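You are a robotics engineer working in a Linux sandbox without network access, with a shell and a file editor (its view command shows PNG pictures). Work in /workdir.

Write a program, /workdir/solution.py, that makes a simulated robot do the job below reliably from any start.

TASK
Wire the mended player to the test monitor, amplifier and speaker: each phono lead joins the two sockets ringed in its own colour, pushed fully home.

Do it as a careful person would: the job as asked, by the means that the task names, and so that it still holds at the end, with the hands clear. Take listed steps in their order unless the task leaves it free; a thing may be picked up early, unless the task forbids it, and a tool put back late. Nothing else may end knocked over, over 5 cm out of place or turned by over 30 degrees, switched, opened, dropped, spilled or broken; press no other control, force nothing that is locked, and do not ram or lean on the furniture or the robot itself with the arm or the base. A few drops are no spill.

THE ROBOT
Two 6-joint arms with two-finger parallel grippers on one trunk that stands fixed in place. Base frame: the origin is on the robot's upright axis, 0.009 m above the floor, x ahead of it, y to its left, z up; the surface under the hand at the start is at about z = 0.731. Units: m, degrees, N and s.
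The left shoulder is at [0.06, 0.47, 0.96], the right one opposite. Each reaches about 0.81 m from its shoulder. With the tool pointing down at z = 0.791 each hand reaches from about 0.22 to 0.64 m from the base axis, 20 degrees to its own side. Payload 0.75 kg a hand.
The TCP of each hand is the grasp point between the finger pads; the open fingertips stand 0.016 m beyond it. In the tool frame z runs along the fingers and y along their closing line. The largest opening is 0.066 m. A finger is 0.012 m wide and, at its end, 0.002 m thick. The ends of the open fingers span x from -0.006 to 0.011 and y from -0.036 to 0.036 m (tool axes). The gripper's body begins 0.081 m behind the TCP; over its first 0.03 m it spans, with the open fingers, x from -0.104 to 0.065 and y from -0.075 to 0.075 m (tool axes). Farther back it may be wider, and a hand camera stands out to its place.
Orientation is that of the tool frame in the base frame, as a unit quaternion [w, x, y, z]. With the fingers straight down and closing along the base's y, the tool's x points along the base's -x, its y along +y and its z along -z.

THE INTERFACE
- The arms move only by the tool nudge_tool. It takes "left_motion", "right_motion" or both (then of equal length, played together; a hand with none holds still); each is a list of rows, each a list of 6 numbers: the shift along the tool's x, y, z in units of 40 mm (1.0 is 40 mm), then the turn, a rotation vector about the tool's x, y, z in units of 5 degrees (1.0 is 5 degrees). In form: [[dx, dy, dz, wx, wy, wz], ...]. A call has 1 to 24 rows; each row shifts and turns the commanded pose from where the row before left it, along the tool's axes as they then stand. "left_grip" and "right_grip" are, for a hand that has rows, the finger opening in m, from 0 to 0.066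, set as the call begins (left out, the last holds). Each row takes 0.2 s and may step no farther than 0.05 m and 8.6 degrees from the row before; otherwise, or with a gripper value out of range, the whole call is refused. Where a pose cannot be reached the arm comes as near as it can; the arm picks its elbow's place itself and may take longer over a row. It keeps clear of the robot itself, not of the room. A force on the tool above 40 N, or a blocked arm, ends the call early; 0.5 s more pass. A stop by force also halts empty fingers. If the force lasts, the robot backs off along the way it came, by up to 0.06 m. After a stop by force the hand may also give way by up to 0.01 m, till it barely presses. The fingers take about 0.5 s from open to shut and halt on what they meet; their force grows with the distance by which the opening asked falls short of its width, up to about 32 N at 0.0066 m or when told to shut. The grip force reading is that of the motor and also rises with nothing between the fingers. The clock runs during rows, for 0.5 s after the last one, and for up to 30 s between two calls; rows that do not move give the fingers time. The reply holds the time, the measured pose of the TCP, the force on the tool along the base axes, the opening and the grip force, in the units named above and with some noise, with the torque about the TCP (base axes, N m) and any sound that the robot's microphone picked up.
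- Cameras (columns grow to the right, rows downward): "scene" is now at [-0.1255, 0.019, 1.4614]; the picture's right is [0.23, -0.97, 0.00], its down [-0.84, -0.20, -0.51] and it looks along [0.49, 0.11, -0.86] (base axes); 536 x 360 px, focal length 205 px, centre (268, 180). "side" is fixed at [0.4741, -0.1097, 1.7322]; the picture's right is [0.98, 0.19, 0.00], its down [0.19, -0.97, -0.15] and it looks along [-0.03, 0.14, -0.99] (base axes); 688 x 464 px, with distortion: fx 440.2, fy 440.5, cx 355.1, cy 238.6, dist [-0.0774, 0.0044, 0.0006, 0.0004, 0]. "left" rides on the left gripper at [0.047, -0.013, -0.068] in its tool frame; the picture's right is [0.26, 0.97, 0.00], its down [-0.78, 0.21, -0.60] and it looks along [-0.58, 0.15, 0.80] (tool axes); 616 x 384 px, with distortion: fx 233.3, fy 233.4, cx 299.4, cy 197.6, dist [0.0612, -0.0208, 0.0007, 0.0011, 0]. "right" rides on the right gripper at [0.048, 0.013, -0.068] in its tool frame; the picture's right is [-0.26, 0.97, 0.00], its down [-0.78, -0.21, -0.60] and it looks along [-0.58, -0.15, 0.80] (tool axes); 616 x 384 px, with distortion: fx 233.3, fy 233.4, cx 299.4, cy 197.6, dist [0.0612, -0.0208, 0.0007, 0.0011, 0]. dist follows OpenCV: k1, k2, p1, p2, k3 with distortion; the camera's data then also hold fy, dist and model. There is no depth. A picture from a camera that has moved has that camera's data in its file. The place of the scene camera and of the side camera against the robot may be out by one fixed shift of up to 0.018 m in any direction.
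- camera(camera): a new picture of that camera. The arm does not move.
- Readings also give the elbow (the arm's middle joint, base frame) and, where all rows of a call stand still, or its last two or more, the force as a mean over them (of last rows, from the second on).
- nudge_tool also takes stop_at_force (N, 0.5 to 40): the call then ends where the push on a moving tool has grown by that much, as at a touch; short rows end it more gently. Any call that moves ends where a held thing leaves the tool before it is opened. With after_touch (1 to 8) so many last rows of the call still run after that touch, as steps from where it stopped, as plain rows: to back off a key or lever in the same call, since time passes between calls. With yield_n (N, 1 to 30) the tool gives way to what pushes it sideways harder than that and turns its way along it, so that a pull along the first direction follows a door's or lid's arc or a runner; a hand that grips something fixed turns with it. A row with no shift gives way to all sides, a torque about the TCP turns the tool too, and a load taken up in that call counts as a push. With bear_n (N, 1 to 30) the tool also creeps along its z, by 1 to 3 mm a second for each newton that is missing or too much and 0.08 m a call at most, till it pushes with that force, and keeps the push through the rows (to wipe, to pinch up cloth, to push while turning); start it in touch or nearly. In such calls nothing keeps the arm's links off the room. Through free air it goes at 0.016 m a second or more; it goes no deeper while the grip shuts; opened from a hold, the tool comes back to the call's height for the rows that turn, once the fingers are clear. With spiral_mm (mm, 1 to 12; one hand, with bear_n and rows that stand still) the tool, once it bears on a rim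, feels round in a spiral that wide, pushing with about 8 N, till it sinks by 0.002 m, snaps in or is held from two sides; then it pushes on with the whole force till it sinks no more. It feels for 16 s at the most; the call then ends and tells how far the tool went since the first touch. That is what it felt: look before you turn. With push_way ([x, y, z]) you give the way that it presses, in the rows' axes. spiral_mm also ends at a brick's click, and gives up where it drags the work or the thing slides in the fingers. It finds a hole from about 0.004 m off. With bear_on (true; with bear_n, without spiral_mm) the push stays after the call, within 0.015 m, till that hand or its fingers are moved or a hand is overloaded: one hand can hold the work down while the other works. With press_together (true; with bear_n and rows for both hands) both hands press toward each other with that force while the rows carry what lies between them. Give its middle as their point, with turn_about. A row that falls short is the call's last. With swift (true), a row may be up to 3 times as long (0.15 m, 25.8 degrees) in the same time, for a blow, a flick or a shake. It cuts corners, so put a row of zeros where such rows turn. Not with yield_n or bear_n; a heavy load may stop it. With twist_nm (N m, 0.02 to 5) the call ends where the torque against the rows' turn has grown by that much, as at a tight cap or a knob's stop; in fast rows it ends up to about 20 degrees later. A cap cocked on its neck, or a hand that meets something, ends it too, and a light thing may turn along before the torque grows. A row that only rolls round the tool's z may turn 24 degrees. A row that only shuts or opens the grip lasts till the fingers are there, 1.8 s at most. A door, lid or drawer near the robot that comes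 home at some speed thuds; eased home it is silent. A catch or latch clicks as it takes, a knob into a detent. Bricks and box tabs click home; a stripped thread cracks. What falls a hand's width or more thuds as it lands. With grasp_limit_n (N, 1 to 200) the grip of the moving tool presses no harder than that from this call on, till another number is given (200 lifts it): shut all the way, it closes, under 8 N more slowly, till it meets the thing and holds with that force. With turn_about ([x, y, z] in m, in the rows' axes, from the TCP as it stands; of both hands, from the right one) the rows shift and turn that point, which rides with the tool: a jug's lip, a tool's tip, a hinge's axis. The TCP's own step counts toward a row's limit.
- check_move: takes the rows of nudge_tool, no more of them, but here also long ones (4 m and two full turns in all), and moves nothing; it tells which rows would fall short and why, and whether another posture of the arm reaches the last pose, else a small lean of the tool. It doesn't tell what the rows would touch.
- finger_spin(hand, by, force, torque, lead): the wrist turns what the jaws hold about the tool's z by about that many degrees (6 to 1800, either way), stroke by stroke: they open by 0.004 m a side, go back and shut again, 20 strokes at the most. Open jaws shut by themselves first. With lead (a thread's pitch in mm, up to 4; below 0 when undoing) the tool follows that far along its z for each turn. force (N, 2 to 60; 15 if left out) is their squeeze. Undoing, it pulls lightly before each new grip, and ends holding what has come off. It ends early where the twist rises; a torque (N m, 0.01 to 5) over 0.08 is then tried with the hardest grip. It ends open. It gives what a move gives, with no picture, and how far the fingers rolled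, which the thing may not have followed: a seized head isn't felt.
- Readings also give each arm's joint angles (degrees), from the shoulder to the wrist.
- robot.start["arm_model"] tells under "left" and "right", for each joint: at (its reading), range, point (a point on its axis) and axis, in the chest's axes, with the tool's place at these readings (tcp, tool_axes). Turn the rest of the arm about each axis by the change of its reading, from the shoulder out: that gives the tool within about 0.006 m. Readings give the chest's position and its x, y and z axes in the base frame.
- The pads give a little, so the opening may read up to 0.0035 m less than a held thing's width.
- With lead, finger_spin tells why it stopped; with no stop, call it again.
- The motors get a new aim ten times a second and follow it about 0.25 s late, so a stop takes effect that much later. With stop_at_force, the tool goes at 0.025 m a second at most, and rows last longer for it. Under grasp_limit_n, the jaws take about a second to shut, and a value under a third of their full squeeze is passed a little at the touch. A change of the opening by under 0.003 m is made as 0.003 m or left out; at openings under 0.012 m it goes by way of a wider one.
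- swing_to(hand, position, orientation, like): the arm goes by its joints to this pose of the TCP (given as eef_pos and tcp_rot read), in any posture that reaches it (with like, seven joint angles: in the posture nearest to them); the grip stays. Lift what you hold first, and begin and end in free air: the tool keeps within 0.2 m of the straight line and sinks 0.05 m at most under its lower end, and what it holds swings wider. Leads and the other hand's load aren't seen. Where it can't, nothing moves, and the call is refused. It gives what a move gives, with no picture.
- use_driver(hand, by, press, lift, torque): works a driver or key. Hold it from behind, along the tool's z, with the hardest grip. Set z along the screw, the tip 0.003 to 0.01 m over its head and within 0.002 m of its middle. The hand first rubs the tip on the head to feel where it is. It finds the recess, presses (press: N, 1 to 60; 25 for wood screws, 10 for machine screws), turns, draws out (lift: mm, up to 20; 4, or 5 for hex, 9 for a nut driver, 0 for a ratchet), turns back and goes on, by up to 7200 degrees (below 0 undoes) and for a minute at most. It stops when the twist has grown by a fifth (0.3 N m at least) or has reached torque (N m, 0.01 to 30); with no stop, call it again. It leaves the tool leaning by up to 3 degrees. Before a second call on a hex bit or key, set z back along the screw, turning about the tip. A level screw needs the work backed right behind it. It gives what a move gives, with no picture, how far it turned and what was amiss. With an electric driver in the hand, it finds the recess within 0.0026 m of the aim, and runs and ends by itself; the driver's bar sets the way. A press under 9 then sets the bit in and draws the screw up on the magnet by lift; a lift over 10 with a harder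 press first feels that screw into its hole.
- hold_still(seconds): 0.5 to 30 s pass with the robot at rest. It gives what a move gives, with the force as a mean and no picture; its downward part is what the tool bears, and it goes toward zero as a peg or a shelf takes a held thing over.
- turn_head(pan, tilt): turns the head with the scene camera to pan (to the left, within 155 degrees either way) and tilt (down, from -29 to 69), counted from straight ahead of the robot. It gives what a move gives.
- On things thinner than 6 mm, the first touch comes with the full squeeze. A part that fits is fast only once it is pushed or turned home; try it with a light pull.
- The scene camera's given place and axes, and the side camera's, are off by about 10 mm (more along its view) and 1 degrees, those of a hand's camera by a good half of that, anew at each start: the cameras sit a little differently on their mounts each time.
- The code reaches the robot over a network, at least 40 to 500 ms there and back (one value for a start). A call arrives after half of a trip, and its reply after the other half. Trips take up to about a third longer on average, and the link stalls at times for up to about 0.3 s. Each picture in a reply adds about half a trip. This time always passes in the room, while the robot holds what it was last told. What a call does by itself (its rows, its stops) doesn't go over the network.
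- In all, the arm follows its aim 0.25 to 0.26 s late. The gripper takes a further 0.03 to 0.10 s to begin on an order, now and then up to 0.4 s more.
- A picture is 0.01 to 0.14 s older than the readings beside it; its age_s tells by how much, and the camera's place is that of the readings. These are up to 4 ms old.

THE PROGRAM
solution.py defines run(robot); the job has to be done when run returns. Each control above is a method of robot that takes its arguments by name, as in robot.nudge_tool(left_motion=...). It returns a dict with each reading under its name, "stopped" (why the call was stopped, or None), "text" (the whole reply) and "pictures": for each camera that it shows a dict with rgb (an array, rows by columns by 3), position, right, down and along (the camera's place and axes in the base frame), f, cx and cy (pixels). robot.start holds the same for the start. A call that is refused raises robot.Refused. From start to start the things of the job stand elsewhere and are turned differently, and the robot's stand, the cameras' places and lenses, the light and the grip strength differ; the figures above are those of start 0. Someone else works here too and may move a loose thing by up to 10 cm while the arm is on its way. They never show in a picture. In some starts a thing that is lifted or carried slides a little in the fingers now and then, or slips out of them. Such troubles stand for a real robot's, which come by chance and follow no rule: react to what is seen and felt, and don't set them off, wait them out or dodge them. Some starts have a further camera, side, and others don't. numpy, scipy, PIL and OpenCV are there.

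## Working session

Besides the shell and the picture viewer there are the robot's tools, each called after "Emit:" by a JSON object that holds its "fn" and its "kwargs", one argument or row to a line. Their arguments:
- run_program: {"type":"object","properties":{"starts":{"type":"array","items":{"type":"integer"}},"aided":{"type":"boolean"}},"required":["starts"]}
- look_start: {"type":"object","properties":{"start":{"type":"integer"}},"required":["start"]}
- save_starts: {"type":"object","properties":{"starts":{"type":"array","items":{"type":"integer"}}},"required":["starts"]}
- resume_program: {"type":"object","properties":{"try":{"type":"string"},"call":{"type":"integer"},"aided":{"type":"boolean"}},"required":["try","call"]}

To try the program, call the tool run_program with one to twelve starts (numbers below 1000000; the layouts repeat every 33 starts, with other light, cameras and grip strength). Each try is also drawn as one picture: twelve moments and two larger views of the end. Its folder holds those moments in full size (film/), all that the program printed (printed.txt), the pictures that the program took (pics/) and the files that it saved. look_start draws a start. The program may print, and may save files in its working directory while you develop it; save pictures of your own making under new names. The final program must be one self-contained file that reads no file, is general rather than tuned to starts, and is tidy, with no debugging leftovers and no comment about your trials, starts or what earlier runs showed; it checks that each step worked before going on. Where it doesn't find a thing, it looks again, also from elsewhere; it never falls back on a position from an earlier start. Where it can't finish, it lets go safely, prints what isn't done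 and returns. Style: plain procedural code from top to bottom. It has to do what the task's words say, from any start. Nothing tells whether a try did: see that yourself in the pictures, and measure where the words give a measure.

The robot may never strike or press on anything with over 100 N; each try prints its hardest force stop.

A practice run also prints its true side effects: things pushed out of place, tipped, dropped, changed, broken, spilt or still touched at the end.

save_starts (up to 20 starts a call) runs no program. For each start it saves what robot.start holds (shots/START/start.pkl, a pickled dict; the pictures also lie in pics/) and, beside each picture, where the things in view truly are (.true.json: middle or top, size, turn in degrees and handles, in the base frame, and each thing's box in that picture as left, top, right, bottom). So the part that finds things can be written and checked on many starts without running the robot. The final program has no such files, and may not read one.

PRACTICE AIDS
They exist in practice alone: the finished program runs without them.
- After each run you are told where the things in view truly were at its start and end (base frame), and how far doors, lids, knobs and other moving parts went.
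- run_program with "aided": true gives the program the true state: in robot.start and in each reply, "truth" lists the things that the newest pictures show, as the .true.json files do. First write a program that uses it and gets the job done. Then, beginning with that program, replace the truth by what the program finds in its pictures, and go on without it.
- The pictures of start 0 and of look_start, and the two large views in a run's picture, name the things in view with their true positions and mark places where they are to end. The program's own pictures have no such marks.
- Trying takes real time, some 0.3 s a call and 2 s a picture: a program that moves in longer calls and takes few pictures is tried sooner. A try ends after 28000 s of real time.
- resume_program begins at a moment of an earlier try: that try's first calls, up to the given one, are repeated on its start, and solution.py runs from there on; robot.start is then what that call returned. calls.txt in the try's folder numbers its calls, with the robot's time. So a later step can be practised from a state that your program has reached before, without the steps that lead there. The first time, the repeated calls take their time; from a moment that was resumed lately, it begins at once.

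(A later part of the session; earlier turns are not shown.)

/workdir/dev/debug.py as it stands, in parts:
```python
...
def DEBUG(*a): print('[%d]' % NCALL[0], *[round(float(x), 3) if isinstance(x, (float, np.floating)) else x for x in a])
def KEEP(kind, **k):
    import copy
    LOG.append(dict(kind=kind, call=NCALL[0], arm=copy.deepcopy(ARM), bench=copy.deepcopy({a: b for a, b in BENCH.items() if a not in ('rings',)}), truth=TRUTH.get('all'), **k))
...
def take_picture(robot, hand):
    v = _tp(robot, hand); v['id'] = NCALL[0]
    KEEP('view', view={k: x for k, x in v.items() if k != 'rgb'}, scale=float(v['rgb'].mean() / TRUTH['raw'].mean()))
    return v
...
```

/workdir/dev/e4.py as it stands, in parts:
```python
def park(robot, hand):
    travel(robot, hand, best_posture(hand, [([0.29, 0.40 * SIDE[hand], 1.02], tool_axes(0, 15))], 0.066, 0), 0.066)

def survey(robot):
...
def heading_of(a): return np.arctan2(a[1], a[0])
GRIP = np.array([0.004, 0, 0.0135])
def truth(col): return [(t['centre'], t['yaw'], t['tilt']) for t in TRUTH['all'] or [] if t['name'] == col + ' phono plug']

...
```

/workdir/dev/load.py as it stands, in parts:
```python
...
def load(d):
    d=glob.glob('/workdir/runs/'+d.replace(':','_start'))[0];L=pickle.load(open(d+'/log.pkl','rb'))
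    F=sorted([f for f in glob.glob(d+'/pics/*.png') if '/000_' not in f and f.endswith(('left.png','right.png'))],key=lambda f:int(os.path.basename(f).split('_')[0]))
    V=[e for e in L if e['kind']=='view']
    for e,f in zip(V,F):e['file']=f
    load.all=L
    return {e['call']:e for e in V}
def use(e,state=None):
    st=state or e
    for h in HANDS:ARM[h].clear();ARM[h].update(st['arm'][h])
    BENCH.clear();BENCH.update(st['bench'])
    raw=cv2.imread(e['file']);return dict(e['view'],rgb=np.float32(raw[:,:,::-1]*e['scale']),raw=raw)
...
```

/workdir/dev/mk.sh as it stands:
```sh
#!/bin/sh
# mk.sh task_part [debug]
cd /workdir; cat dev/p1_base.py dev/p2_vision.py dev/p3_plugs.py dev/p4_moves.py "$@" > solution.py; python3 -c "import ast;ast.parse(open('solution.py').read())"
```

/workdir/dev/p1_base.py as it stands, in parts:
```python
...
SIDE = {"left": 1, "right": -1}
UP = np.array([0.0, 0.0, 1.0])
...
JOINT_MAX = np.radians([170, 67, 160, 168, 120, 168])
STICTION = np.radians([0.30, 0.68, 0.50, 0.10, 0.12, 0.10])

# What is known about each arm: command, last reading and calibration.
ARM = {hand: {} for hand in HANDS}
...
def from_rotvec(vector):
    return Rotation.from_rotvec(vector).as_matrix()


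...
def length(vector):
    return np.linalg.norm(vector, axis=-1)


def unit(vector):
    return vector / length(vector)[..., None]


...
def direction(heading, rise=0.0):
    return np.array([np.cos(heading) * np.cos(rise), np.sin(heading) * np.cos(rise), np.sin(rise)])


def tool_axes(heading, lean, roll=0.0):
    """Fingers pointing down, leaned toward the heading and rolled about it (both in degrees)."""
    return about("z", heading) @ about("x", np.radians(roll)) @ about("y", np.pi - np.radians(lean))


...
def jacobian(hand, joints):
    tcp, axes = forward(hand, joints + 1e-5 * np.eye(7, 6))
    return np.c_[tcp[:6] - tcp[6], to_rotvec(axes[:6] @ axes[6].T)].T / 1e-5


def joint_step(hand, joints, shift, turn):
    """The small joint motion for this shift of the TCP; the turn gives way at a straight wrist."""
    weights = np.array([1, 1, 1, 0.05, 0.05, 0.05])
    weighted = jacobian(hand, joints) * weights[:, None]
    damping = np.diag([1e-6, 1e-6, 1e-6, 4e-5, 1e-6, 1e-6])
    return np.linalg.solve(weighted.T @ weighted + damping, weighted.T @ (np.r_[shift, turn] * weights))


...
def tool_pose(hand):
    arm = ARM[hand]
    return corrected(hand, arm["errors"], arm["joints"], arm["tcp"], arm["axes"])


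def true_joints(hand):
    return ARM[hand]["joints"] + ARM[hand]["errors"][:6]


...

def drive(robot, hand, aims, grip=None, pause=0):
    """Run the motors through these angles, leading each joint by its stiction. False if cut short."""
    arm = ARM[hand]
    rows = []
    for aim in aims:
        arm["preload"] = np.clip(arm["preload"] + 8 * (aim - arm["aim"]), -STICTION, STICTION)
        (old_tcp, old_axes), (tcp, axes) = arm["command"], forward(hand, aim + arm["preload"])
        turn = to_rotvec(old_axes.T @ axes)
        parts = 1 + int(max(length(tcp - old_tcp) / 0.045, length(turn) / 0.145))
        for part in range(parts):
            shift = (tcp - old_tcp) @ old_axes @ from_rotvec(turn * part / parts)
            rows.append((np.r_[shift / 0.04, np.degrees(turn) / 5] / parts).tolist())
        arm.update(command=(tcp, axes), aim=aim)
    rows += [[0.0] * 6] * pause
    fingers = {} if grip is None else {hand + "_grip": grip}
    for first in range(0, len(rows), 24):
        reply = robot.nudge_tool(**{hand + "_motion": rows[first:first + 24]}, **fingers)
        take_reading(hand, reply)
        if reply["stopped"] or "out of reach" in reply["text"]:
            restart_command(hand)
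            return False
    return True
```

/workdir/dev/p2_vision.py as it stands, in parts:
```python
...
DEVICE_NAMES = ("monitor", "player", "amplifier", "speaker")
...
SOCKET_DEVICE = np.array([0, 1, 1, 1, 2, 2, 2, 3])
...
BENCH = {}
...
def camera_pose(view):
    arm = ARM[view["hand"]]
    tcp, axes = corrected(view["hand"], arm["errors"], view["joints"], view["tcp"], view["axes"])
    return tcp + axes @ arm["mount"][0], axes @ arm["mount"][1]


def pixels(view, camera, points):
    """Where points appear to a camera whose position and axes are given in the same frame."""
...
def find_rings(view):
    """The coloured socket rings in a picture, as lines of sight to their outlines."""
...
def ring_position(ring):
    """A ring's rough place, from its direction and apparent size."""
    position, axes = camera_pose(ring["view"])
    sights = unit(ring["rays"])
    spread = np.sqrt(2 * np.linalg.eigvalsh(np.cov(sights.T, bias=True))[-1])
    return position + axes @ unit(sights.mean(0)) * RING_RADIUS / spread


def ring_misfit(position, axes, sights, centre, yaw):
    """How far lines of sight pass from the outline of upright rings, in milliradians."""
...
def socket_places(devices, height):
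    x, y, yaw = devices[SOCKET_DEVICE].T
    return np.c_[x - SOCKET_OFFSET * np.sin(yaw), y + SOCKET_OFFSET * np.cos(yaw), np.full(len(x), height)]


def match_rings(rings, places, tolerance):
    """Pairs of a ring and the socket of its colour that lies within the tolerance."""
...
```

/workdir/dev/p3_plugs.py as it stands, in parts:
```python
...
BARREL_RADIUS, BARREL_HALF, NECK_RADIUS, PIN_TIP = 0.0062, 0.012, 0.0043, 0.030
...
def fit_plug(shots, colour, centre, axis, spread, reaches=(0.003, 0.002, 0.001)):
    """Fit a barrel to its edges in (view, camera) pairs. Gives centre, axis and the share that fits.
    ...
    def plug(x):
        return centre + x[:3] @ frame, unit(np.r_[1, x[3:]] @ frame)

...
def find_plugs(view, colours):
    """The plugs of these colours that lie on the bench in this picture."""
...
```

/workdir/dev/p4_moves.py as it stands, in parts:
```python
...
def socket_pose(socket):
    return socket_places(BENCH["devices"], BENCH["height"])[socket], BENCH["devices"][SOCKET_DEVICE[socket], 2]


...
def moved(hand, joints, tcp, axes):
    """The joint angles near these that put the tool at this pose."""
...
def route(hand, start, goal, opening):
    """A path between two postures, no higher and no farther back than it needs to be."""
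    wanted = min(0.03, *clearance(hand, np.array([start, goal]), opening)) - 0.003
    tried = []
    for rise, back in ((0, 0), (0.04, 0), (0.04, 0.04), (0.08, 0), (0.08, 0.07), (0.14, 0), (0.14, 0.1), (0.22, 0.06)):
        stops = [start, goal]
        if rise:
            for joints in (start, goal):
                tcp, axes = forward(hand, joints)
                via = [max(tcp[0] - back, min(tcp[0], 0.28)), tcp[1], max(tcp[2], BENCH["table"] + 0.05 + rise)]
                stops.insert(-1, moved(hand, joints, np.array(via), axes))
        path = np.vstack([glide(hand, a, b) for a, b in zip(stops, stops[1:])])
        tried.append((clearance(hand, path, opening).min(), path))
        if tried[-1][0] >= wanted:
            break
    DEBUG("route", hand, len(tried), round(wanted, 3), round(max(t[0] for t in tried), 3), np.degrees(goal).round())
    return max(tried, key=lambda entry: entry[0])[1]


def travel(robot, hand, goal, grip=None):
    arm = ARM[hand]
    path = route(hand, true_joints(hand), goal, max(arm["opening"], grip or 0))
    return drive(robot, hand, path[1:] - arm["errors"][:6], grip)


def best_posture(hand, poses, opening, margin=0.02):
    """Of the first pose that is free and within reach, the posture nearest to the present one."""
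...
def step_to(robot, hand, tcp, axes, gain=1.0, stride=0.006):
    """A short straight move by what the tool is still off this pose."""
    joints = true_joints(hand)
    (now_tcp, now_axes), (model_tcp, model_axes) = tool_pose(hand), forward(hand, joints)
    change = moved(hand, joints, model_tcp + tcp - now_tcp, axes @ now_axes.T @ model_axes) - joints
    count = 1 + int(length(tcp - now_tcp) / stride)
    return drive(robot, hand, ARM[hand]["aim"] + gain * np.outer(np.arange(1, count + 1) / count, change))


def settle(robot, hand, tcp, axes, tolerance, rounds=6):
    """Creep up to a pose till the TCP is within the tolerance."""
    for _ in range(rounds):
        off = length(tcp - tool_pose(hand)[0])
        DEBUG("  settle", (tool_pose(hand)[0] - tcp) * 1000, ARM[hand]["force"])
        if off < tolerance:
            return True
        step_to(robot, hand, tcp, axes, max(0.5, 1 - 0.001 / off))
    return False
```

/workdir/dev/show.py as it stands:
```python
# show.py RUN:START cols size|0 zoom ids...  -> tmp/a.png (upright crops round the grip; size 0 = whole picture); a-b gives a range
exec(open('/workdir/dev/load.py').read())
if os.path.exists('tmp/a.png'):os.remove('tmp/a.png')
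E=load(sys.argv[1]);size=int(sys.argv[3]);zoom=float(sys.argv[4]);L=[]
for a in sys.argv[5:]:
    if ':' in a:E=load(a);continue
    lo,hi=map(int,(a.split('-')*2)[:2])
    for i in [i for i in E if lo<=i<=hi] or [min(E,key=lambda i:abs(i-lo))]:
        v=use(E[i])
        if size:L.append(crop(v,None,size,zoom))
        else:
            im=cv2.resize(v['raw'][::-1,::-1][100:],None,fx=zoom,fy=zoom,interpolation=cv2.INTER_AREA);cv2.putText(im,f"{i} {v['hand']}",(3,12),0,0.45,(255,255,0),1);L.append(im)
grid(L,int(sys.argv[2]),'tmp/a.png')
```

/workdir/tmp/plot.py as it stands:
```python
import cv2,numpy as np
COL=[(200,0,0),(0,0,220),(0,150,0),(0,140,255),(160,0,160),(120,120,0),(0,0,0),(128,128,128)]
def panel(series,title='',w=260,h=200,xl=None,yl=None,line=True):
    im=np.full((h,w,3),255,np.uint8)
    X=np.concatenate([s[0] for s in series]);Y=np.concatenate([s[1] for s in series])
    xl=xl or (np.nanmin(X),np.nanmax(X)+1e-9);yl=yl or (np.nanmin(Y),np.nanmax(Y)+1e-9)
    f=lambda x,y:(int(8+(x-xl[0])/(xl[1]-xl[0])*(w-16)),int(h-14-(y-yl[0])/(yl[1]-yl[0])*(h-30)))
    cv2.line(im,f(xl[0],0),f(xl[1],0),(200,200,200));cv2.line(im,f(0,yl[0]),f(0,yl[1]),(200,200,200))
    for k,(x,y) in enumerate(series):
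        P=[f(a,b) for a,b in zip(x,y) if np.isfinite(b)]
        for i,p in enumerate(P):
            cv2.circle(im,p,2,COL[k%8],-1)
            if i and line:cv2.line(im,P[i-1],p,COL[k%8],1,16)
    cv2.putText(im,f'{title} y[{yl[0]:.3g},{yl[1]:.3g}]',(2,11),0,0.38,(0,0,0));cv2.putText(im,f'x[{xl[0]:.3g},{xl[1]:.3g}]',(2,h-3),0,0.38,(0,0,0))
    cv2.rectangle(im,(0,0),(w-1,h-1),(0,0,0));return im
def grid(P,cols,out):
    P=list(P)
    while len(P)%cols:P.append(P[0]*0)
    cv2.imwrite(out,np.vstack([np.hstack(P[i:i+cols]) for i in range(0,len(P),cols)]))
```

Emit:
{"fn": "run_program", "kwargs": {
  "starts": [0],
  "aided": true
}}

```text
start 0: the program ran to its end; ended at 145 s after 123 calls; force stops 0; side effects: none; picture: runs/008_start0/film.png
truly, at the start (base frame, m): yellow phono lead middle [0.365, 0.254, 0.734]; yellow phono plug middle [0.289, 0.137, 0.737], turned -25.0 degrees; yellow phono plug middle [0.329, 0.12, 0.737], turned -28.0 degrees; white phono lead middle [0.468, 0.198, 0.734]; white phono plug middle [0.454, 0.067, 0.737], turned 170.0 degrees; white phono plug middle [0.497, 0.058, 0.737], turned -13.0 degrees; red phono lead middle [0.392, -0.228, 0.734]; red phono plug middle [0.431, -0.095, 0.737], turned -27.0 degrees; red phono plug middle [0.471, -0.113, 0.737], turned 159.0 degrees; blue phono lead middle [0.297, -0.151, 0.734]; blue phono plug middle [0.334, -0.017, 0.737], turned 156.0 degrees; blue phono plug middle [0.374, -0.035, 0.737], turned 156.0 degrees; test monitor middle [0.606, 0.33, 0.828], turned -86.0 degrees; mended player middle [0.62, 0.09, 0.766], turned -90.0 degrees; test amplifier middle [0.622, -0.165, 0.775], turned -90.0 degrees; test speaker middle [0.606, -0.384, 0.833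], turned -102.0 degrees
truly, at the end (base frame, m): yellow phono lead middle [0.365, 0.254, 0.734]; yellow phono plug middle [0.289, 0.137, 0.737], turned -25.0 degrees; yellow phono plug middle [0.329, 0.12, 0.737], turned -28.0 degrees; white phono lead middle [0.468, 0.198, 0.734]; white phono plug middle [0.454, 0.067, 0.737], turned 170.0 degrees; white phono plug middle [0.497, 0.058, 0.737], turned -13.0 degrees; red phono lead middle [0.392, -0.228, 0.734]; red phono plug middle [0.431, -0.095, 0.737], turned -27.0 degrees; red phono plug middle [0.471, -0.113, 0.737], turned 159.0 degrees; blue phono lead middle [0.297, -0.151, 0.734]; blue phono plug middle [0.334, -0.017, 0.737], turned 156.0 degrees; blue phono plug middle [0.374, -0.035, 0.737], turned 156.0 degrees; test amplifier middle [0.622, -0.165, 0.775], turned -90.0 degrees; test speaker middle [0.606, -0.384, 0.833], turned -102.0 degrees; test monitor middle [0.606, 0.33, 0.828], turned -86.0 degrees; mended player middle [0.62, 0.09, 0.766], turned -90.0 degrees
```

```bash
cd /workdir && cat > tmp/t7.py <<'E'
exec(open('dev/load.py').read())
E=load('008:0');L=[]
for n,i in enumerate([i for i in E if i>35]):
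    v=use(E[i]);cam=camera_pose(v);a=ARM['right'];o=[]
    if n<22:
      for col,c,hd in(('blue',[.377,-.0325,.7385],67.5),):
        c=np.array(c);c1,_,sh=fit_plug([(v,cam)],col,c,direction(np.radians(hd)),np.array([.01,.01,.01,.3,.01]),(0.008,0.005,0.003,0.002,0.001));o=(pixels(v,cam,c1)-pixels(v,cam,c)).round(1)
    else:
      for r,k in match_rings(find_rings(v),socket_places(BENCH['devices'],BENCH['height']),0.1):
        X=(socket_pose(k)[0]-cam[0])@cam[1]
        if k==6:o=((r['rays'].mean(0)[:2]-X[:2]/X[2])*233).round(1)
    print(i,np.degrees(a['aim']+a['preload']-a['joints']).round(1),o)
E
python3 tmp/t7.py
```

```text
37 [-0.3  0.1  0.2  2.1  0.2 -2.3] [1.4 9.7]
39 [-0.3  0.1  0.2  2.1  0.2 -2.3] [-0.6  0.2]
41 [-0.2 -0.2  0.3  4.5 -0.  -4.6] [-0.8 -0.2]
43 [-0.2 -0.2  1.1  2.6  0.1 -2.8] [-0.8 -0.2]
45 [-0.2 -0.1  0.9  2.   0.1 -1.8] [-0.3  0.4]
47 [-0.2 -0.2  0.   1.7 -0.3 -1.9] [-0.7 -0.2]
49 [-0.2 -1.1  0.1  1.1 -0.  -1.2] [-0.9 -1. ]
51 [-0.2  0.6  0.1  2.3  0.1 -2.1] [-0.8  0.1]
53 [-0.2  0.7  0.   2.  -0.1 -2.3] [-0.7 -0.3]
55 [-0.2 -0.6  0.1  3.1 -0.  -3.2] [-0.3 -0.5]
57 [-0.2 -0.6  0.1  2.5  0.1 -2.9] [-0.6 -0.3]
59 [-0.2 -0.6  0.1  2.7  0.3 -2.7] [-0.3  0.2]
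61 [-0.2 -0.6  0.   4.3  0.2 -4.2] [-0.4 -1. ]
63 [-0.2 -0.6  0.1  2.8  0.1 -2.8] [0.1 0.3]
65 [-0.2 -0.6  0.1  0.9  0.1 -1. ] [-0.6 -0.1]
67 [-0.2 -0.6  0.1  3.3  0.2 -3. ] [-0.1 -0.3]
69 [-0.2 -0.6  0.1  2.9  0.1 -2.9] [-0.4  0. ]
71 [-0.2 -0.6  0.1  1.5  0.2 -1.5] [-0.3 -0. ]
73 [-0.4 -0.6  0.1  2.9 -0.  -2.9] [-0.1 -0.4]
75 [ 0.1 -0.6  0.   1.2 -0.  -1.1] [-0.4 -0.6]
77 [ 0.  -0.6  0.   3.1 -0.  -3.5] [-0.6 -0.3]
79 [ 0.  -0.6  0.1  0.   0.2  0.4] [-0.2 -0.6]
81 [-0.5 -0.4  0.   0.   0.5 -0.1] [0.4 0.4]
83 [-0.5 -0.4  0.   0.   0.5 -0.1] [0.4 0.3]
85 [-0.5 -0.5 -0.5 -0.7  0.1  0. ] [0.5 0.1]
87 [-0.5 -0.4  0.6 -0.8  0.3  0.2] [0.1 0.1]
89 [-0.4 -0.4  0.4  0.1  0.2 -0.9] [0.5 0.1]
91 [-0.5 -0.4 -0.1 -1.3  0.1  0.7] [0.4 0.1]
93 [-0.3 -0.8 -0.1 -1.3  0.3  1. ] [0.4 0.1]
95 [-0.3  0.2  0.  -0.8  0.3  0.3] [0.5 0.2]
97 [-0.2  0.3  0.1 -1.5  0.2  0.9] [0.3 0.4]
99 [-0.2 -0.7  0.1 -0.9  0.2  0.6] [0.6 0. ]
101 [-0.2 -0.7  0.1 -0.8 -0.   0.3] [ 0.4 -0.1]
103 [-0.2 -0.7  0.1 -0.8  0.5  0.4] [0.7 0.2]
105 [-0.2 -0.7  0.1 -0.9  0.3  0.4] [0.5 0.1]
107 [-0.2 -0.7  0.1 -0.8  0.2  0.4] [ 0.5 -0.1]
109 [-0.2 -0.6  0.1 -1.3  0.2  0.9] [0.4 0.2]
111 [-0.2 -0.6  0.1 -0.8  0.3  0.9] [ 0.4 -0.1]
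113 [-0.2 -0.6  0.1 -1.5  0.3  1.2] [0.5 0.1]
115 [-0.2 -0.6  0.1 -2.4  0.1  1.8] [ 0.6 -0.2]
117 [-0.1 -0.6  0.1 -1.2  0.4  1.1] [0.6 0.2]
119 [ 0.4 -0.4  0.1 -1.6  0.4  1.2] [0.5 0.1]
121 [ 0.5 -0.4  0.1 -1.8  0.4  1.7] [ 0.3 -0.2]
123 [-0.1 -0.4  0.1 -0.8  0.4  1. ] [0.5 0.3]
```

```bash
cd /workdir
python3 - <<'E'
s=open('dev/p1_base.py').read()
s=s.replace("def drive(robot, hand, aims, grip=None, pause=0):","def drive(robot, hand, aims, grip=None, pause=0, lead=8):").replace('+ 8 * (aim','+ lead * (aim')
s=s.replace("0.12, 0.10])\n","0.12, 0.10])\nSTIFFNESS = np.array([70, 265, 260, 60, 130, 10])\n")
open('dev/p1_base.py','w').write(s)
s=open('dev/p4_moves.py').read()
s=s.replace('arm["errors"][:6], grip)','arm["errors"][:6], grip, pause=7)').replace("/ count, change))","/ count, change), pause=2)")
s=s.replace('''        DEBUG("  settle", (tool_pose(hand)[0] - tcp) * 1000, ARM[hand]["force"])\n''','').replace('    DEBUG("route"','    if len(tried) > 1: DEBUG("route"')
open('dev/p4_moves.py','w').write(s)
s=open('dev/e4.py').read()
open('dev/e4.py','w').write(s[:s.index('def do(')])
E
cat > dev/e5.py <<'E'
def near(col):
    t = tool_pose(HAND[0])[0]
    return min(truth(col), key=lambda p: length(p[0] - t), default=None)
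HAND = [0]
def push(robot, hand, tcp, axes, way, col):
    arm = ARM[hand]
    slopes = jacobian(hand, true_joints(hand))[:3]
    per_newton = way @ slopes / STIFFNESS
    give = way @ slopes @ per_newton
    last = None; lag = 0; stride = 0.0015
    for k in range(50):
        now, now_axes = tool_pose(hand)
        depth = (now - tcp) @ way; aside = now - tcp - depth * way
        ahead = joint_step(hand, true_joints(hand), way, np.zeros(3))
        if last is None: arm['preload'] = STICTION * np.clip(2 * ahead, -1, 1)
        short = 0 if last is None or depth < -0.001 else max(stride - (depth - last), -lag)
        lag += short; last = depth
        if k % 3 == 0 and depth > 0: take_picture(robot, hand)
        DEBUG(' push %.1f' % (depth * 1000), aside[1:] * 1000, arm['force'], '%.1f' % (lag / give), near(col) if k % 3 == 0 and depth > 0 else ''); KEEP('push', hand=hand, depth=depth, aside=aside, way=way, est=lag / give)
        if -arm['force'] @ way > 31: break
        if not drive(robot, hand, [arm['aim'] + (stride - short) * ahead + short / give * per_newton + joint_step(hand, true_joints(hand), -0.4 * aside, np.zeros(3))], pause=1, lead=0): return
    take_picture(robot, hand); DEBUG(near(col))
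    drive(robot, hand, np.linspace(arm['aim'], arm['joints'] - arm['preload'], 4), pause=2, lead=0)

def do(robot, hand, plug, socket, lean):
    col = plug['colour']; arm = ARM[hand]; HAND[0] = hand
    DEBUG('=====', col, socket, lean)
    def grasp():
        axes = tool_axes(heading_of(plug['axis']), lean)
        return plug['centre'] - axes @ GRIP, axes
    tcp, axes = grasp()
    q = best_posture(hand, [(tcp, axes)], 0.028, 0.004)
    if q is None: return DEBUG('cannot', col)
    travel(robot, hand, moved(hand, q, tcp + 0.045 * UP, axes), 0.028)
    for up in (0.018, 0, None):
        v = take_picture(robot, hand)
        if up: plug.update(min(find_plugs(v, [col]) + [dict(plug, far=1)], key=lambda p: length(p['centre'] - plug['centre']) + 0.03 * p.get('far', 0)))
        c, a, sh = fit_plug([(v, camera_pose(v))], col, plug['centre'], plug['axis'], np.array([.01, .01, .001, .3, .02]), (0.005, 0.003, 0.002, 0.001))
        DEBUG('fit', (c - plug['centre']) * 1000, (c[2] - BENCH['table']) * 1000, (a - plug['axis']) * 57, sh); plug.update(centre=c, axis=a)
        if up is not None: tcp, axes = grasp(); settle(robot, hand, tcp + up * UP, axes, 0.0015 + up / 10)
    drive(robot, hand, [], 0.0, 2); DEBUG('shut', arm['opening'] * 1000, arm['force'])
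    t, A = tool_pose(hand); held = (plug['centre'] - t) @ A * [1, 0, 1], unit(plug['axis'] @ A * [1, 0, 1])
    step_to(robot, hand, tcp + 0.045 * UP, axes, stride=0.012)
    def measure(held):
        v = take_picture(robot, hand); cam = camera_pose(v); A = cam[1] @ arm['mount'][1].T; t = cam[0] - A @ arm['mount'][0]
        c, a, sh = fit_plug([(v, cam)], col, t + A @ held[0], A @ held[1], np.array([.001, .0005, .001, .01, .05]))
        new = (c - t) @ A, a @ A
        DEBUG('held', new[0] * 1000, (new[0] - held[0]) * 1000, (new[1] - held[1]) * 57, sh)
        return new, v
    held, v = measure(held)
    place, yaw = socket_pose(socket); n = direction(yaw); left = np.cross(UP, n)
    def pose(gap, dz=0, dy=0):
        A = tool_axes(yaw, lean); a = A @ held[1]; A = from_rotvec(np.cross(a, n)) @ A
        return place - (gap + PIN_TIP) * n + dz * UP + dy * left - A @ held[0], A
    q = best_posture(hand, [pose(0.02, 0.045, 0.012 * SIDE[hand])], 0.013, 0.002)
    if q is None: return DEBUG('cannot 2', col)
    travel(robot, hand, q); DEBUG(np.degrees(q))
    for g, dz, dy in ((0.012, 0.035, -0.012 * SIDE[hand]), (0.009, 0, 0)):
        _, v = measure(held)
        for ring in find_rings(v):
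            if ring['colour'] == col and length(ring_position(ring) - place) < 0.03:
                cam = camera_pose(v)
                r = least_squares(lambda x: np.r_[ring_misfit(*cam, ring['rays'], place + x[:3], yaw + x[3]), x[3] / 0.01], np.zeros(4), x_scale='jac')
                DEBUG('ring', r.x * [1000, 1000, 1000, 57.3], np.std(r.fun)); place = place + r.x[:3]
        settle(robot, hand, *pose(g, dz, dy), 0.0012 + dz / 5)
    measure(held)
    push(robot, hand, *pose(0), n, col)
    take_picture(robot, hand); DEBUG('eased', near(col), arm['force'])
    drive(robot, hand, [], 0.03, 2); take_picture(robot, hand); DEBUG('open', near(col))
    t, A = tool_pose(hand); step_to(robot, hand, t + 0.05 * UP - 0.005 * n, A, stride=0.012); drive(robot, hand, [], 0.066, 2); take_picture(robot, hand); DEBUG('end', near(col), [(t['centre'], t['yaw']) for t in TRUTH['all'] if DEVICE_NAMES[SOCKET_DEVICE[socket]] in t['name']])
    BENCH['filled'].add(socket)

def run(robot):
    plugs = survey(robot)
    for hand, col, jobs in (('left', 'yellow', ((1, 28), (0, 43))), ('right', 'blue', ((6, 35), (7, 43)))):
        for p, (socket, lean) in zip(sorted((p for p in plugs if p['colour'] == col), key=lambda p: -p['centre'][0]), jobs):
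            do(robot, hand, p, socket, lean)
        park(robot, hand)
E
dev/mk.sh dev/e4.py dev/e5.py dev/debug.py
```

```text
(no output)
```

Emit:
{"fn": "run_program", "kwargs": {
  "starts": [0,10,19],
  "aided": true
}}

```text
start 0: the program ran to its end; ended at 455 s after 391 calls; force stops 0; side effects: none; picture: runs/009_start0/film.png
truly, at the start (base frame, m): yellow phono lead middle [0.365, 0.254, 0.734]; yellow phono plug middle [0.289, 0.137, 0.737], turned -25.0 degrees; yellow phono plug middle [0.329, 0.12, 0.737], turned -28.0 degrees; white phono lead middle [0.468, 0.198, 0.734]; white phono plug middle [0.454, 0.067, 0.737], turned 170.0 degrees; white phono plug middle [0.497, 0.058, 0.737], turned -13.0 degrees; red phono lead middle [0.392, -0.228, 0.734]; red phono plug middle [0.431, -0.095, 0.737], turned -27.0 degrees; red phono plug middle [0.471, -0.113, 0.737], turned 159.0 degrees; blue phono lead middle [0.297, -0.151, 0.734]; blue phono plug middle [0.334, -0.017, 0.737], turned 156.0 degrees; blue phono plug middle [0.374, -0.035, 0.737], turned 156.0 degrees; test monitor middle [0.606, 0.33, 0.828], turned -86.0 degrees; mended player middle [0.62, 0.09, 0.766], turned -90.0 degrees; test amplifier middle [0.622, -0.165, 0.775], turned -90.0 degrees; test speaker middle [0.606, -0.384, 0.833], turned -102.0 degrees
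truly, at the end (base frame, m): yellow phono lead middle [0.423, 0.271, 0.749]; yellow phono plug middle [0.512, 0.286, 0.767], turned 98.0 degrees; yellow phono plug middle [0.516, 0.164, 0.767], turned 87.0 degrees; white phono lead middle [0.468, 0.198, 0.734]; white phono plug middle [0.454, 0.067, 0.737], turned 170.0 degrees; white phono plug middle [0.497, 0.058, 0.737], turned -13.0 degrees; red phono lead middle [0.392, -0.228, 0.734]; red phono plug middle [0.431, -0.095, 0.737], turned -27.0 degrees; red phono plug middle [0.471, -0.113, 0.737], turned 159.0 degrees; blue phono lead middle [0.39, -0.295, 0.748]; blue phono plug middle [0.513, -0.354, 0.767], turned 73.0 degrees; blue phono plug middle [0.519, -0.238, 0.767], turned 94.0 degrees; test monitor middle [0.61, 0.329, 0.828], turned -85.0 degrees; mended player middle [0.622, 0.089, 0.766], turned -90.0 degrees; test speaker middle [0.613, -0.387, 0.833], turned -102.0 degrees; blue cloth middle [0.551, 0.708, 0.752], its own corners [[0.681, 0.661, 0.732], [0.636, 0.736, 0.732], [0.487, 0.771, 0.732], [0.421, 0.627, 0.753]], 28% lying open

start 10: the program ran to its end; ended at 398 s after 356 calls; force stops 0; side effects: none; picture: runs/009_start10/film.png
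truly, at the start (base frame, m): yellow phono lead middle [0.367, 0.332, 0.736]; yellow phono plug middle [0.345, 0.194, 0.74], turned -1.0 degrees; yellow phono plug middle [0.389, 0.194, 0.74], turned -4.0 degrees; white phono lead middle [0.462, 0.247, 0.736]; white phono plug middle [0.423, 0.113, 0.74], turned 174.0 degrees; white phono plug middle [0.466, 0.108, 0.74], turned -11.0 degrees; red phono lead middle [0.47, -0.237, 0.736]; red phono plug middle [0.425, -0.105, 0.74], turned 8.0 degrees; red phono plug middle [0.468, -0.098, 0.74], turned -166.0 degrees; blue phono lead middle [0.349, -0.238, 0.736]; blue phono plug middle [0.329, -0.1, 0.74], turned 180.0 degrees; blue phono plug middle [0.373, -0.101, 0.74], turned 180.0 degrees; test monitor middle [0.608, 0.306, 0.83], turned -86.0 degrees; mended player middle [0.635, 0.067, 0.768], turned -91.0 degrees
truly, at the end (base frame, m): yellow phono lead middle [0.441, 0.257, 0.751]; yellow phono plug middle [0.509, 0.261, 0.77], turned 110.0 degrees; yellow phono plug middle [0.533, 0.143, 0.769], turned -45.0 degrees; white phono lead middle [0.462, 0.247, 0.736]; white phono plug middle [0.423, 0.113, 0.74], turned 173.0 degrees; white phono plug middle [0.466, 0.108, 0.74], turned -11.0 degrees; red phono lead middle [0.47, -0.237, 0.736]; red phono plug middle [0.425, -0.105, 0.74], turned 8.0 degrees; red phono plug middle [0.468, -0.098, 0.74], turned -166.0 degrees; blue phono lead middle [0.402, -0.329, 0.75]; blue phono plug middle [0.526, -0.37, 0.769], turned -94.0 degrees; blue phono plug middle [0.525, -0.259, 0.769], turned -95.0 degrees; test monitor middle [0.61, 0.306, 0.83], turned -85.0 degrees; test speaker middle [0.629, -0.385, 0.835], turned -92.0 degrees

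start 19: the program ran to its end; ended at 519 s after 372 calls; force stops 0; side effects: none; picture: runs/009_start19/film.png
truly, at the start (base frame, m): yellow phono lead middle [0.31, 0.235, 0.733]; yellow phono plug middle [0.335, 0.098, 0.736], turned 19.0 degrees; yellow phono plug middle [0.376, 0.113, 0.736], turned 16.0 degrees; white phono lead middle [0.469, 0.235, 0.733]; white phono plug middle [0.448, 0.097, 0.736], turned -178.0 degrees; white phono plug middle [0.492, 0.098, 0.736], turned -3.0 degrees; red phono lead middle [0.493, -0.22, 0.733]; red phono plug middle [0.447, -0.089, 0.736], turned 8.0 degrees; red phono plug middle [0.491, -0.081, 0.736], turned -167.0 degrees; blue phono lead middle [0.396, -0.151, 0.733]; blue phono plug middle [0.374, -0.024, 0.736], turned -162.0 degrees; blue phono plug middle [0.416, -0.01, 0.736], turned -162.0 degrees; test amplifier middle [0.636, -0.14, 0.774], turned -85.0 degrees; test monitor middle [0.592, 0.343, 0.827], turned -85.0 degrees; test speaker middle [0.634, -0.347, 0.832], turned -92.0 degrees; mended player middle [0.615, 0.114, 0.765], turned -85.0 degrees
truly, at the end (base frame, m): yellow phono lead middle [0.385, 0.262, 0.748]; yellow phono plug middle [0.495, 0.298, 0.767], turned 105.0 degrees; yellow phono plug middle [0.505, 0.181, 0.766], turned 89.0 degrees; white phono lead middle [0.469, 0.235, 0.733]; white phono plug middle [0.448, 0.097, 0.736], turned -178.0 degrees; white phono plug middle [0.492, 0.098, 0.736], turned -3.0 degrees; red phono lead middle [0.493, -0.22, 0.733]; red phono plug middle [0.447, -0.089, 0.736], turned 8.0 degrees; red phono plug middle [0.491, -0.081, 0.736], turned -167.0 degrees; blue phono lead middle [0.426, -0.285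, 0.743]; blue phono plug middle [0.543, -0.333, 0.766], turned 92.0 degrees; blue phono plug middle [0.539, -0.22, 0.766], turned 100.0 degrees; test monitor middle [0.593, 0.342, 0.827], turned -85.0 degrees; test speaker middle [0.646, -0.349, 0.832], turned -93.0 degrees
```

```bash
cd /workdir && cat > dev/pushes.py <<'E'
# pushes.py RUN:START... -> tmp/a.png: force (blue), estimate (red), aside y (green), z (orange) x4 against depth in mm
exec(open('/workdir/dev/load.py').read())
P=[]
for d in sys.argv[1:]:
    load(d);G=[];last=-99
    for e in load.all:
        if e['kind']=='push':
            if e['call']-last>6:G.append([])
            G[-1].append(e);last=e['call']
    for g in G:
        x=np.array([e['depth']*1000 for e in g]);A=np.array([e['aside'] for e in g])*4000
        P.append(panel([(x,[-e['arm'][e['hand']]['force']@e['way'] for e in g]),(x,[e['est'] for e in g]),(x,A[:,1]),(x,A[:,2])],f"{d} {g[0]['call']}",330,230,(-10,30),(-15,35)))
grid(P,4,'tmp/a.png')
E
python3 dev/pushes.py 009:0 009:10 009:19; grep -v push runs/009_start0/printed.txt | sed 's/  */ /g' | cut -c1-120 | tail -n +14; for s in 10 19; do grep -E "ring|end|==|!!" runs/009_start$s/printed.txt | sed 's/  */ /g' | cut -c1-120; done
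```

```text
[35] ===== yellow 1 28
[38] fit [0.2 1.1 1.3] 7.711 [ 0.1 -0.1 0.1] 0.969
[40] fit [-0.3 0.1 -0.4] 7.304 [-0.2 0.1 0.8] 0.938
[45] fit [-0.1 -1. -0.6] 6.747 [-0.1 0. 0.3] 0.906
[46] shut 10.9 [ 1. -1.2 3.7]
[48] held [ 3.5 0.2 13.6] [ 0.9 0.2 -0.5] [ 0.5 -0.1 1. ] 0.75
[49] !! None ["left hand out of reach, approached as far as the arm can: row 10 (row 10: the arm can't take that pose fr
[49] [ -41.8 29.6 98.4 -146.9 -35.5 112.6]
[50] held [ 3.4 -0.2 13.5] [-0.1 -0.4 -0.1] [0.3 0. 0.6] 0.5
[50] ring [-0.3 -0.5 1.8 0.1] 0.174
[52] held [ 3.8 -0. 13.5] [ 0.3 -0.2 -0. ] [0.4 0. 0.8] 0.45
[59] held [ 3.6 0. 13.5] [ 0.2 -0.2 -0.1] [0.2 0.1 0.4] 0.4
[93] !! None ['heard: snap']
[125] ([0.517, 0.164, 0.77], 104.0, 88)
[127] eased ([0.516, 0.164, 0.768], 106.0, 87) [-4.6 4.2 0.1]
[129] open ([0.516, 0.164, 0.768], 101.0, 88)
[132] end ([0.516, 0.164, 0.768], 101.0, 88) [([0.622, 0.089, 0.766], -90.0)]
[132] ===== yellow 0 43
[135] fit [0.3 1.1 0.5] 6.759 [-0.4 0.2 1.2] 0.938
[137] fit [-0.1 -0.6 -0.7] 6.086 [-0.3 0.2 0.6] 1.0
[139] fit [ 0.1 -0.2 -0.2] 5.923 [ 0.4 -0.2 -0.8] 1.0
[140] shut 10.9 [-3.5 2.5 2.5]
[142] held [ 5.2 0.1 12.4] [ 0.6 0.1 -1.4] [ 0.1 -0. 0.1] 0.8
[144] [-32.9 19.4 126. -86.8 -24.1 57.2]
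[145] held [ 5.5 -0. 12.6] [ 0.2 -0.1 0.2] [ 0. -0. 0.] 0.5
[145] ring [-2.2 -0.6 0.8 -0. ] 0.012
[147] held [ 5.3 0. 12.3] [ 0.1 -0.1 -0.2] [-0.8 0.1 -0.9] 0.5
[152] held [ 5.4 0.1 12.5] [ 0.2 -0. 0.1] [ 0.2 -0. 0.2] 0.55
[188] !! None ['heard: snap']
[213] ([0.512, 0.286, 0.768], 99.0, 89)
[215] eased ([0.512, 0.286, 0.767], 99.0, 89) [-4.3 2.2 3.2]
[217] open ([0.512, 0.286, 0.767], 98.0, 89)
[220] end ([0.512, 0.286, 0.767], 98.0, 89) [([0.61, 0.329, 0.828], -85.0)]
[221] !! None ["left hand out of reach, approached as far as the arm can: row 5 (row 5: the arm can't take that pose fro
[221] ===== blue 6 35
[224] fit [ 0.5 1.1 -1.3] 4.461 [ 0.2 -0.1 -0.2] 0.969
[227] fit [ 0.9 1.3 -0.5] 3.916 [-0.4 0.2 1.2] 0.938
[232] fit [-0.2 -0.7 1. ] 4.923 [ 0.8 -0.3 0. ] 1.0
[233] shut 10.9 [-1.2 -0.4 4.8]
[235] held [ 5.4 -0. 12.5] [ 0.4 -0. -0. ] [-0.9 0.1 -1.2] 1.0
[236] [ 35.6 24.3 111.4 127.9 -23.8 -100.6]
[237] held [ 5.6 -0.3 12.4] [ 0.2 -0.2 -0.1] [-0.7 0.1 -1.1] 0.957
[239] held [ 5.8 -0.3 12.2] [ 0.4 -0.2 -0.4] [-0.7 -0.3 -1. ] 0.957
[242] held [ 5.7 -0.2 11.9] [ 0.3 -0.1 -0.6] [-1. 0.1 -1.6] 0.826
[290] !! None ['heard: snap']
[295] ([0.519, -0.238, 0.768], 73.0, 87)
[297] eased ([0.519, -0.237, 0.768], 74.0, 87) [-2.2 -1.3 3.8]
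[299] open ([0.519, -0.237, 0.768], 75.0, 87)
[302] end ([0.519, -0.237, 0.768], 75.0, 87) [([0.623, -0.166, 0.775], -89.0)]
[302] ===== blue 7 43
[304] fit [ 0.7 1.5 -1.4] 3.463 [ 0.1 -0. 0.1] 0.938
[306] fit [ 0.8 1.3 -0.4] 3.041 [-0.2 0.1 0.8] 0.938
[313] fit [-0. -0.4 1.1] 4.115 [ 0.3 -0.1 0. ] 0.969
[314] shut 10.9 [0.9 0.9 2.8]
[316] held [ 4.8 -0.4 13.7] [ 0.3 -0.4 0.4] [-0. 1.6 -0.1] 0.905
[317] [ 29.3 19. 127.7 87.6 -28.2 -52.9]
[318] held [ 6.1 -0.5 12.4] [ 1.3 -0.1 -1.4] [-1.9 -0.7 -2.1] 0.955
[320] held [ 6.6 -0.4 11.6] [ 1.8 0. -2.2] [-1.6 -0.9 -1.8] 0.955
[323] held [ 6.2 -0.4 11.9] [ 1.4 0. -1.8] [-2.4 -1.1 -2.6] 0.818
[372] !! None ['heard: snap']
[383] ([0.514, -0.354, 0.768], 71.0, 89)
[385] eased ([0.513, -0.354, 0.767], 71.0, 89) [-4.5 -2.5 -0.1]
[387] open ([0.513, -0.354, 0.767], 73.0, 90)
[390] end ([0.513, -0.354, 0.767], 73.0, 90) [([0.613, -0.387, 0.833], -102.0)]
 
[35] ===== yellow 1 28
[88] !! None ['heard: snap']
[120] end ([0.533, 0.142, 0.769], -93.0, 90) [([0.637, 0.066, 0.768], -91.0)]
[120] ===== yellow 0 43
[132] ring [-4.7 -0.1 1.5 -0.2] 0.38
[196] end ([0.509, 0.261, 0.77], 110.0, 87) [([0.61, 0.306, 0.83], -85.0)]
[197] ===== blue 6 35
[270] end ([0.525, -0.258, 0.77], -72.0, 88) [([0.633, -0.189, 0.777], -90.0)]
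[270] ===== blue 7 43
[341] !! None ['heard: snap']
[355] end ([0.526, -0.37, 0.769], -94.0, 90) [([0.629, -0.385, 0.835], -92.0)]
[35] ===== yellow 1 28
[110] !! None ['heard: snap']
[127] end ([0.505, 0.18, 0.766], 96.0, 90) [([0.616, 0.114, 0.765], -86.0)]
[127] ===== yellow 0 43
[142] ring [-2.9 -0.8 0.6 -0.3] 0.316
[190] !! None ['heard: snap']
[210] end ([0.495, 0.298, 0.767], 105.0, 88) [([0.593, 0.342, 0.827], -85.0)]
[211] ===== blue 6 35
[269] !! None ['heard: snap']
[284] end ([0.539, -0.22, 0.766], 112.0, 91) [([0.637, -0.141, 0.774], -85.0)]
[284] ===== blue 7 43
[353] !! None ['heard: snap']
[371] end ([0.543, -0.333, 0.766], 92.0, 91) [([0.646, -0.349, 0.832], -93.0)]
```

View /workdir/tmp/a.png

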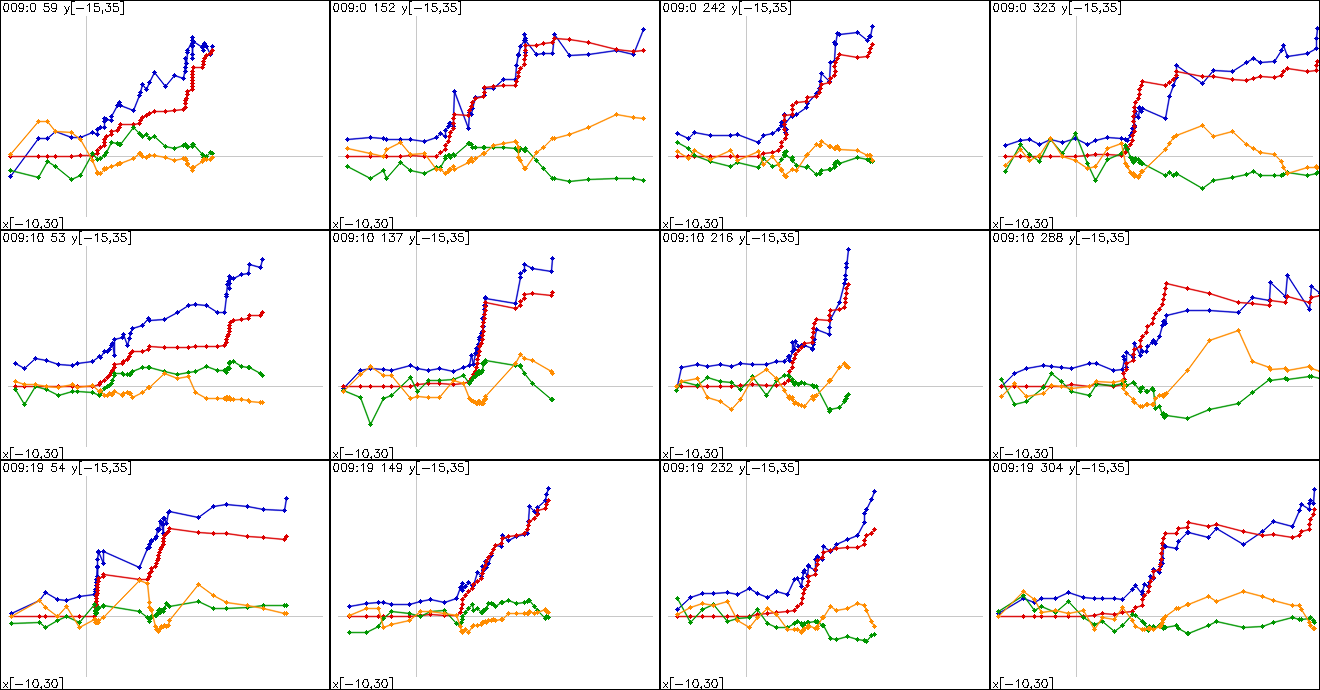

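```bash
cd /workdir && for s in 0 10 19; do grep -E -A1 "snap" runs/009_start$s/printed.txt | grep push | sed 's/  */ /g' | cut -c1-100; done; grep -E "^\[(1[6-9].|2[4-6].)\].*\(\[" runs/009_start10/printed.txt | sed 's/  */ /g' | cut -c1-100; python3 dev/show.py 009:0 5 180 1.45 50 52 125 129 132 145 213 220 237 239 295 302 318 383 390 009:10 137 189 196 263 270 009:19 54 120 127 210 371
```

```text
[94] push 11.2 [ 0.5 -0.3] [-20.3 8. 1.6] 11.3 ([0.515, 0.164, 0.768], 110.0, 87)
[188] push 12.7 [0.4 0.9] [-19.2 -0.4 0.2] 17.5 
[290] push 15.5 [-0.2 0.1] [-28.8 -2.9 6.4] 24.8 
[373] push 25.2 [-1.2 0.1] [-23.8 1.2 3. ] 19.7 ([0.513, -0.354, 0.768], 62.0, 87)
[88] push 12.9 [0.9 0.6] [-20.3 9.8 4.2] 9.6 
[342] push 31.1 [0.5 0.9] [-23.2 0. 2.5] 22.5 ([0.525, -0.371, 0.771], -70.0, 86)
[110] push 14.3 [0.9 1.9] [-24.9 0.8 0.3] 20.8 
[190] push 13.8 [0.9 0.2] [-20.6 0.2 -1.5] 20.6 
[269] push 14.2 [-1.5 0.8] [-19.8 -4.3 0.1] 17.2 
[353] push 27.5 [-0.1 0.7] [-22.4 -0.3 4.4] 19.5 
[160] push 7.9 [ 0.9 -1. ] [-10.7 1.2 -0.6] 7.7 ([0.501, 0.262, 0.77], 98.0, 90)
[164] push 8.3 [ 0.9 -1.1] [-13.3 0.4 -0.4] 10.7 ([0.501, 0.262, 0.77], 101.0, 89)
[168] push 8.6 [ 1.4 -1.1] [-15.2 1. -2.3] 13.7 ([0.502, 0.262, 0.77], 101.0, 89)
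[172] push 8.6 [ 1.4 -0.9] [-20.6 2.7 -2.3] 16.8 ([0.502, 0.262, 0.77], 104.0, 89)
[176] push 8.8 [ 1.5 -0.8] [-20.5 0.9 -1.6] 19.9 ([0.502, 0.262, 0.77], 107.0, 88)
[180] push 13.2 [1.3 2. ] [-27.7 2.2 0.6] 20.0 ([0.505, 0.262, 0.773], 138.0, 82)
[184] push 13.7 [0.8 1.7] [-31.3 4.9 7.4] 22.9 ([0.506, 0.262, 0.772], 137.0, 82)
[188] push 17.4 [-0.8 0.8] [-32.7 4. 6.3] 23.5 ([0.509, 0.26, 0.772], 125.0, 84)
[189] ([0.509, 0.26, 0.772], 125.0, 84)
[191] eased ([0.509, 0.26, 0.771], 121.0, 85) [-0.1 1.3 -0.3]
[193] open ([0.509, 0.261, 0.77], 110.0, 87)
[196] end ([0.509, 0.261, 0.77], 110.0, 87) [([0.61, 0.306, 0.83], -85.0)]
[242] push 8.4 [ 0. -0.7] [-9.5 2.3 -1.5] 11.0 ([0.521, -0.257, 0.77], -90.0, 90)
[246] push 8.6 [-0.1 -0.8] [-10.4 0.8 -2.9] 14.4 ([0.521, -0.257, 0.77], -87.0, 90)
[250] push 10.6 [-1.6 0.3] [-12.8 2.2 -4. ] 16.4 ([0.523, -0.259, 0.77], -57.0, 88)
[254] push 11.8 [-1.4 1.2] [-20.8 -1.4 -1.2] 19.1 ([0.524, -0.259, 0.772], -46.0, 85)
[258] push 12.7 [-0.9 1.3] [-27.6 -3.3 3.1] 22.0 ([0.524, -0.258, 0.771], -47.0, 84)
[262] push 13.0 [-0.5 1.1] [-34.2 -4.2 5.3] 25.3 ([0.525, -0.258, 0.771], -46.0, 84)
[263] ([0.525, -0.258, 0.771], -47.0, 84)
[265] eased ([0.525, -0.258, 0.771], -63.0, 86) [-0.6 -2.3 3.5]
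[267] open ([0.525, -0.258, 0.77], -72.0, 88)
```

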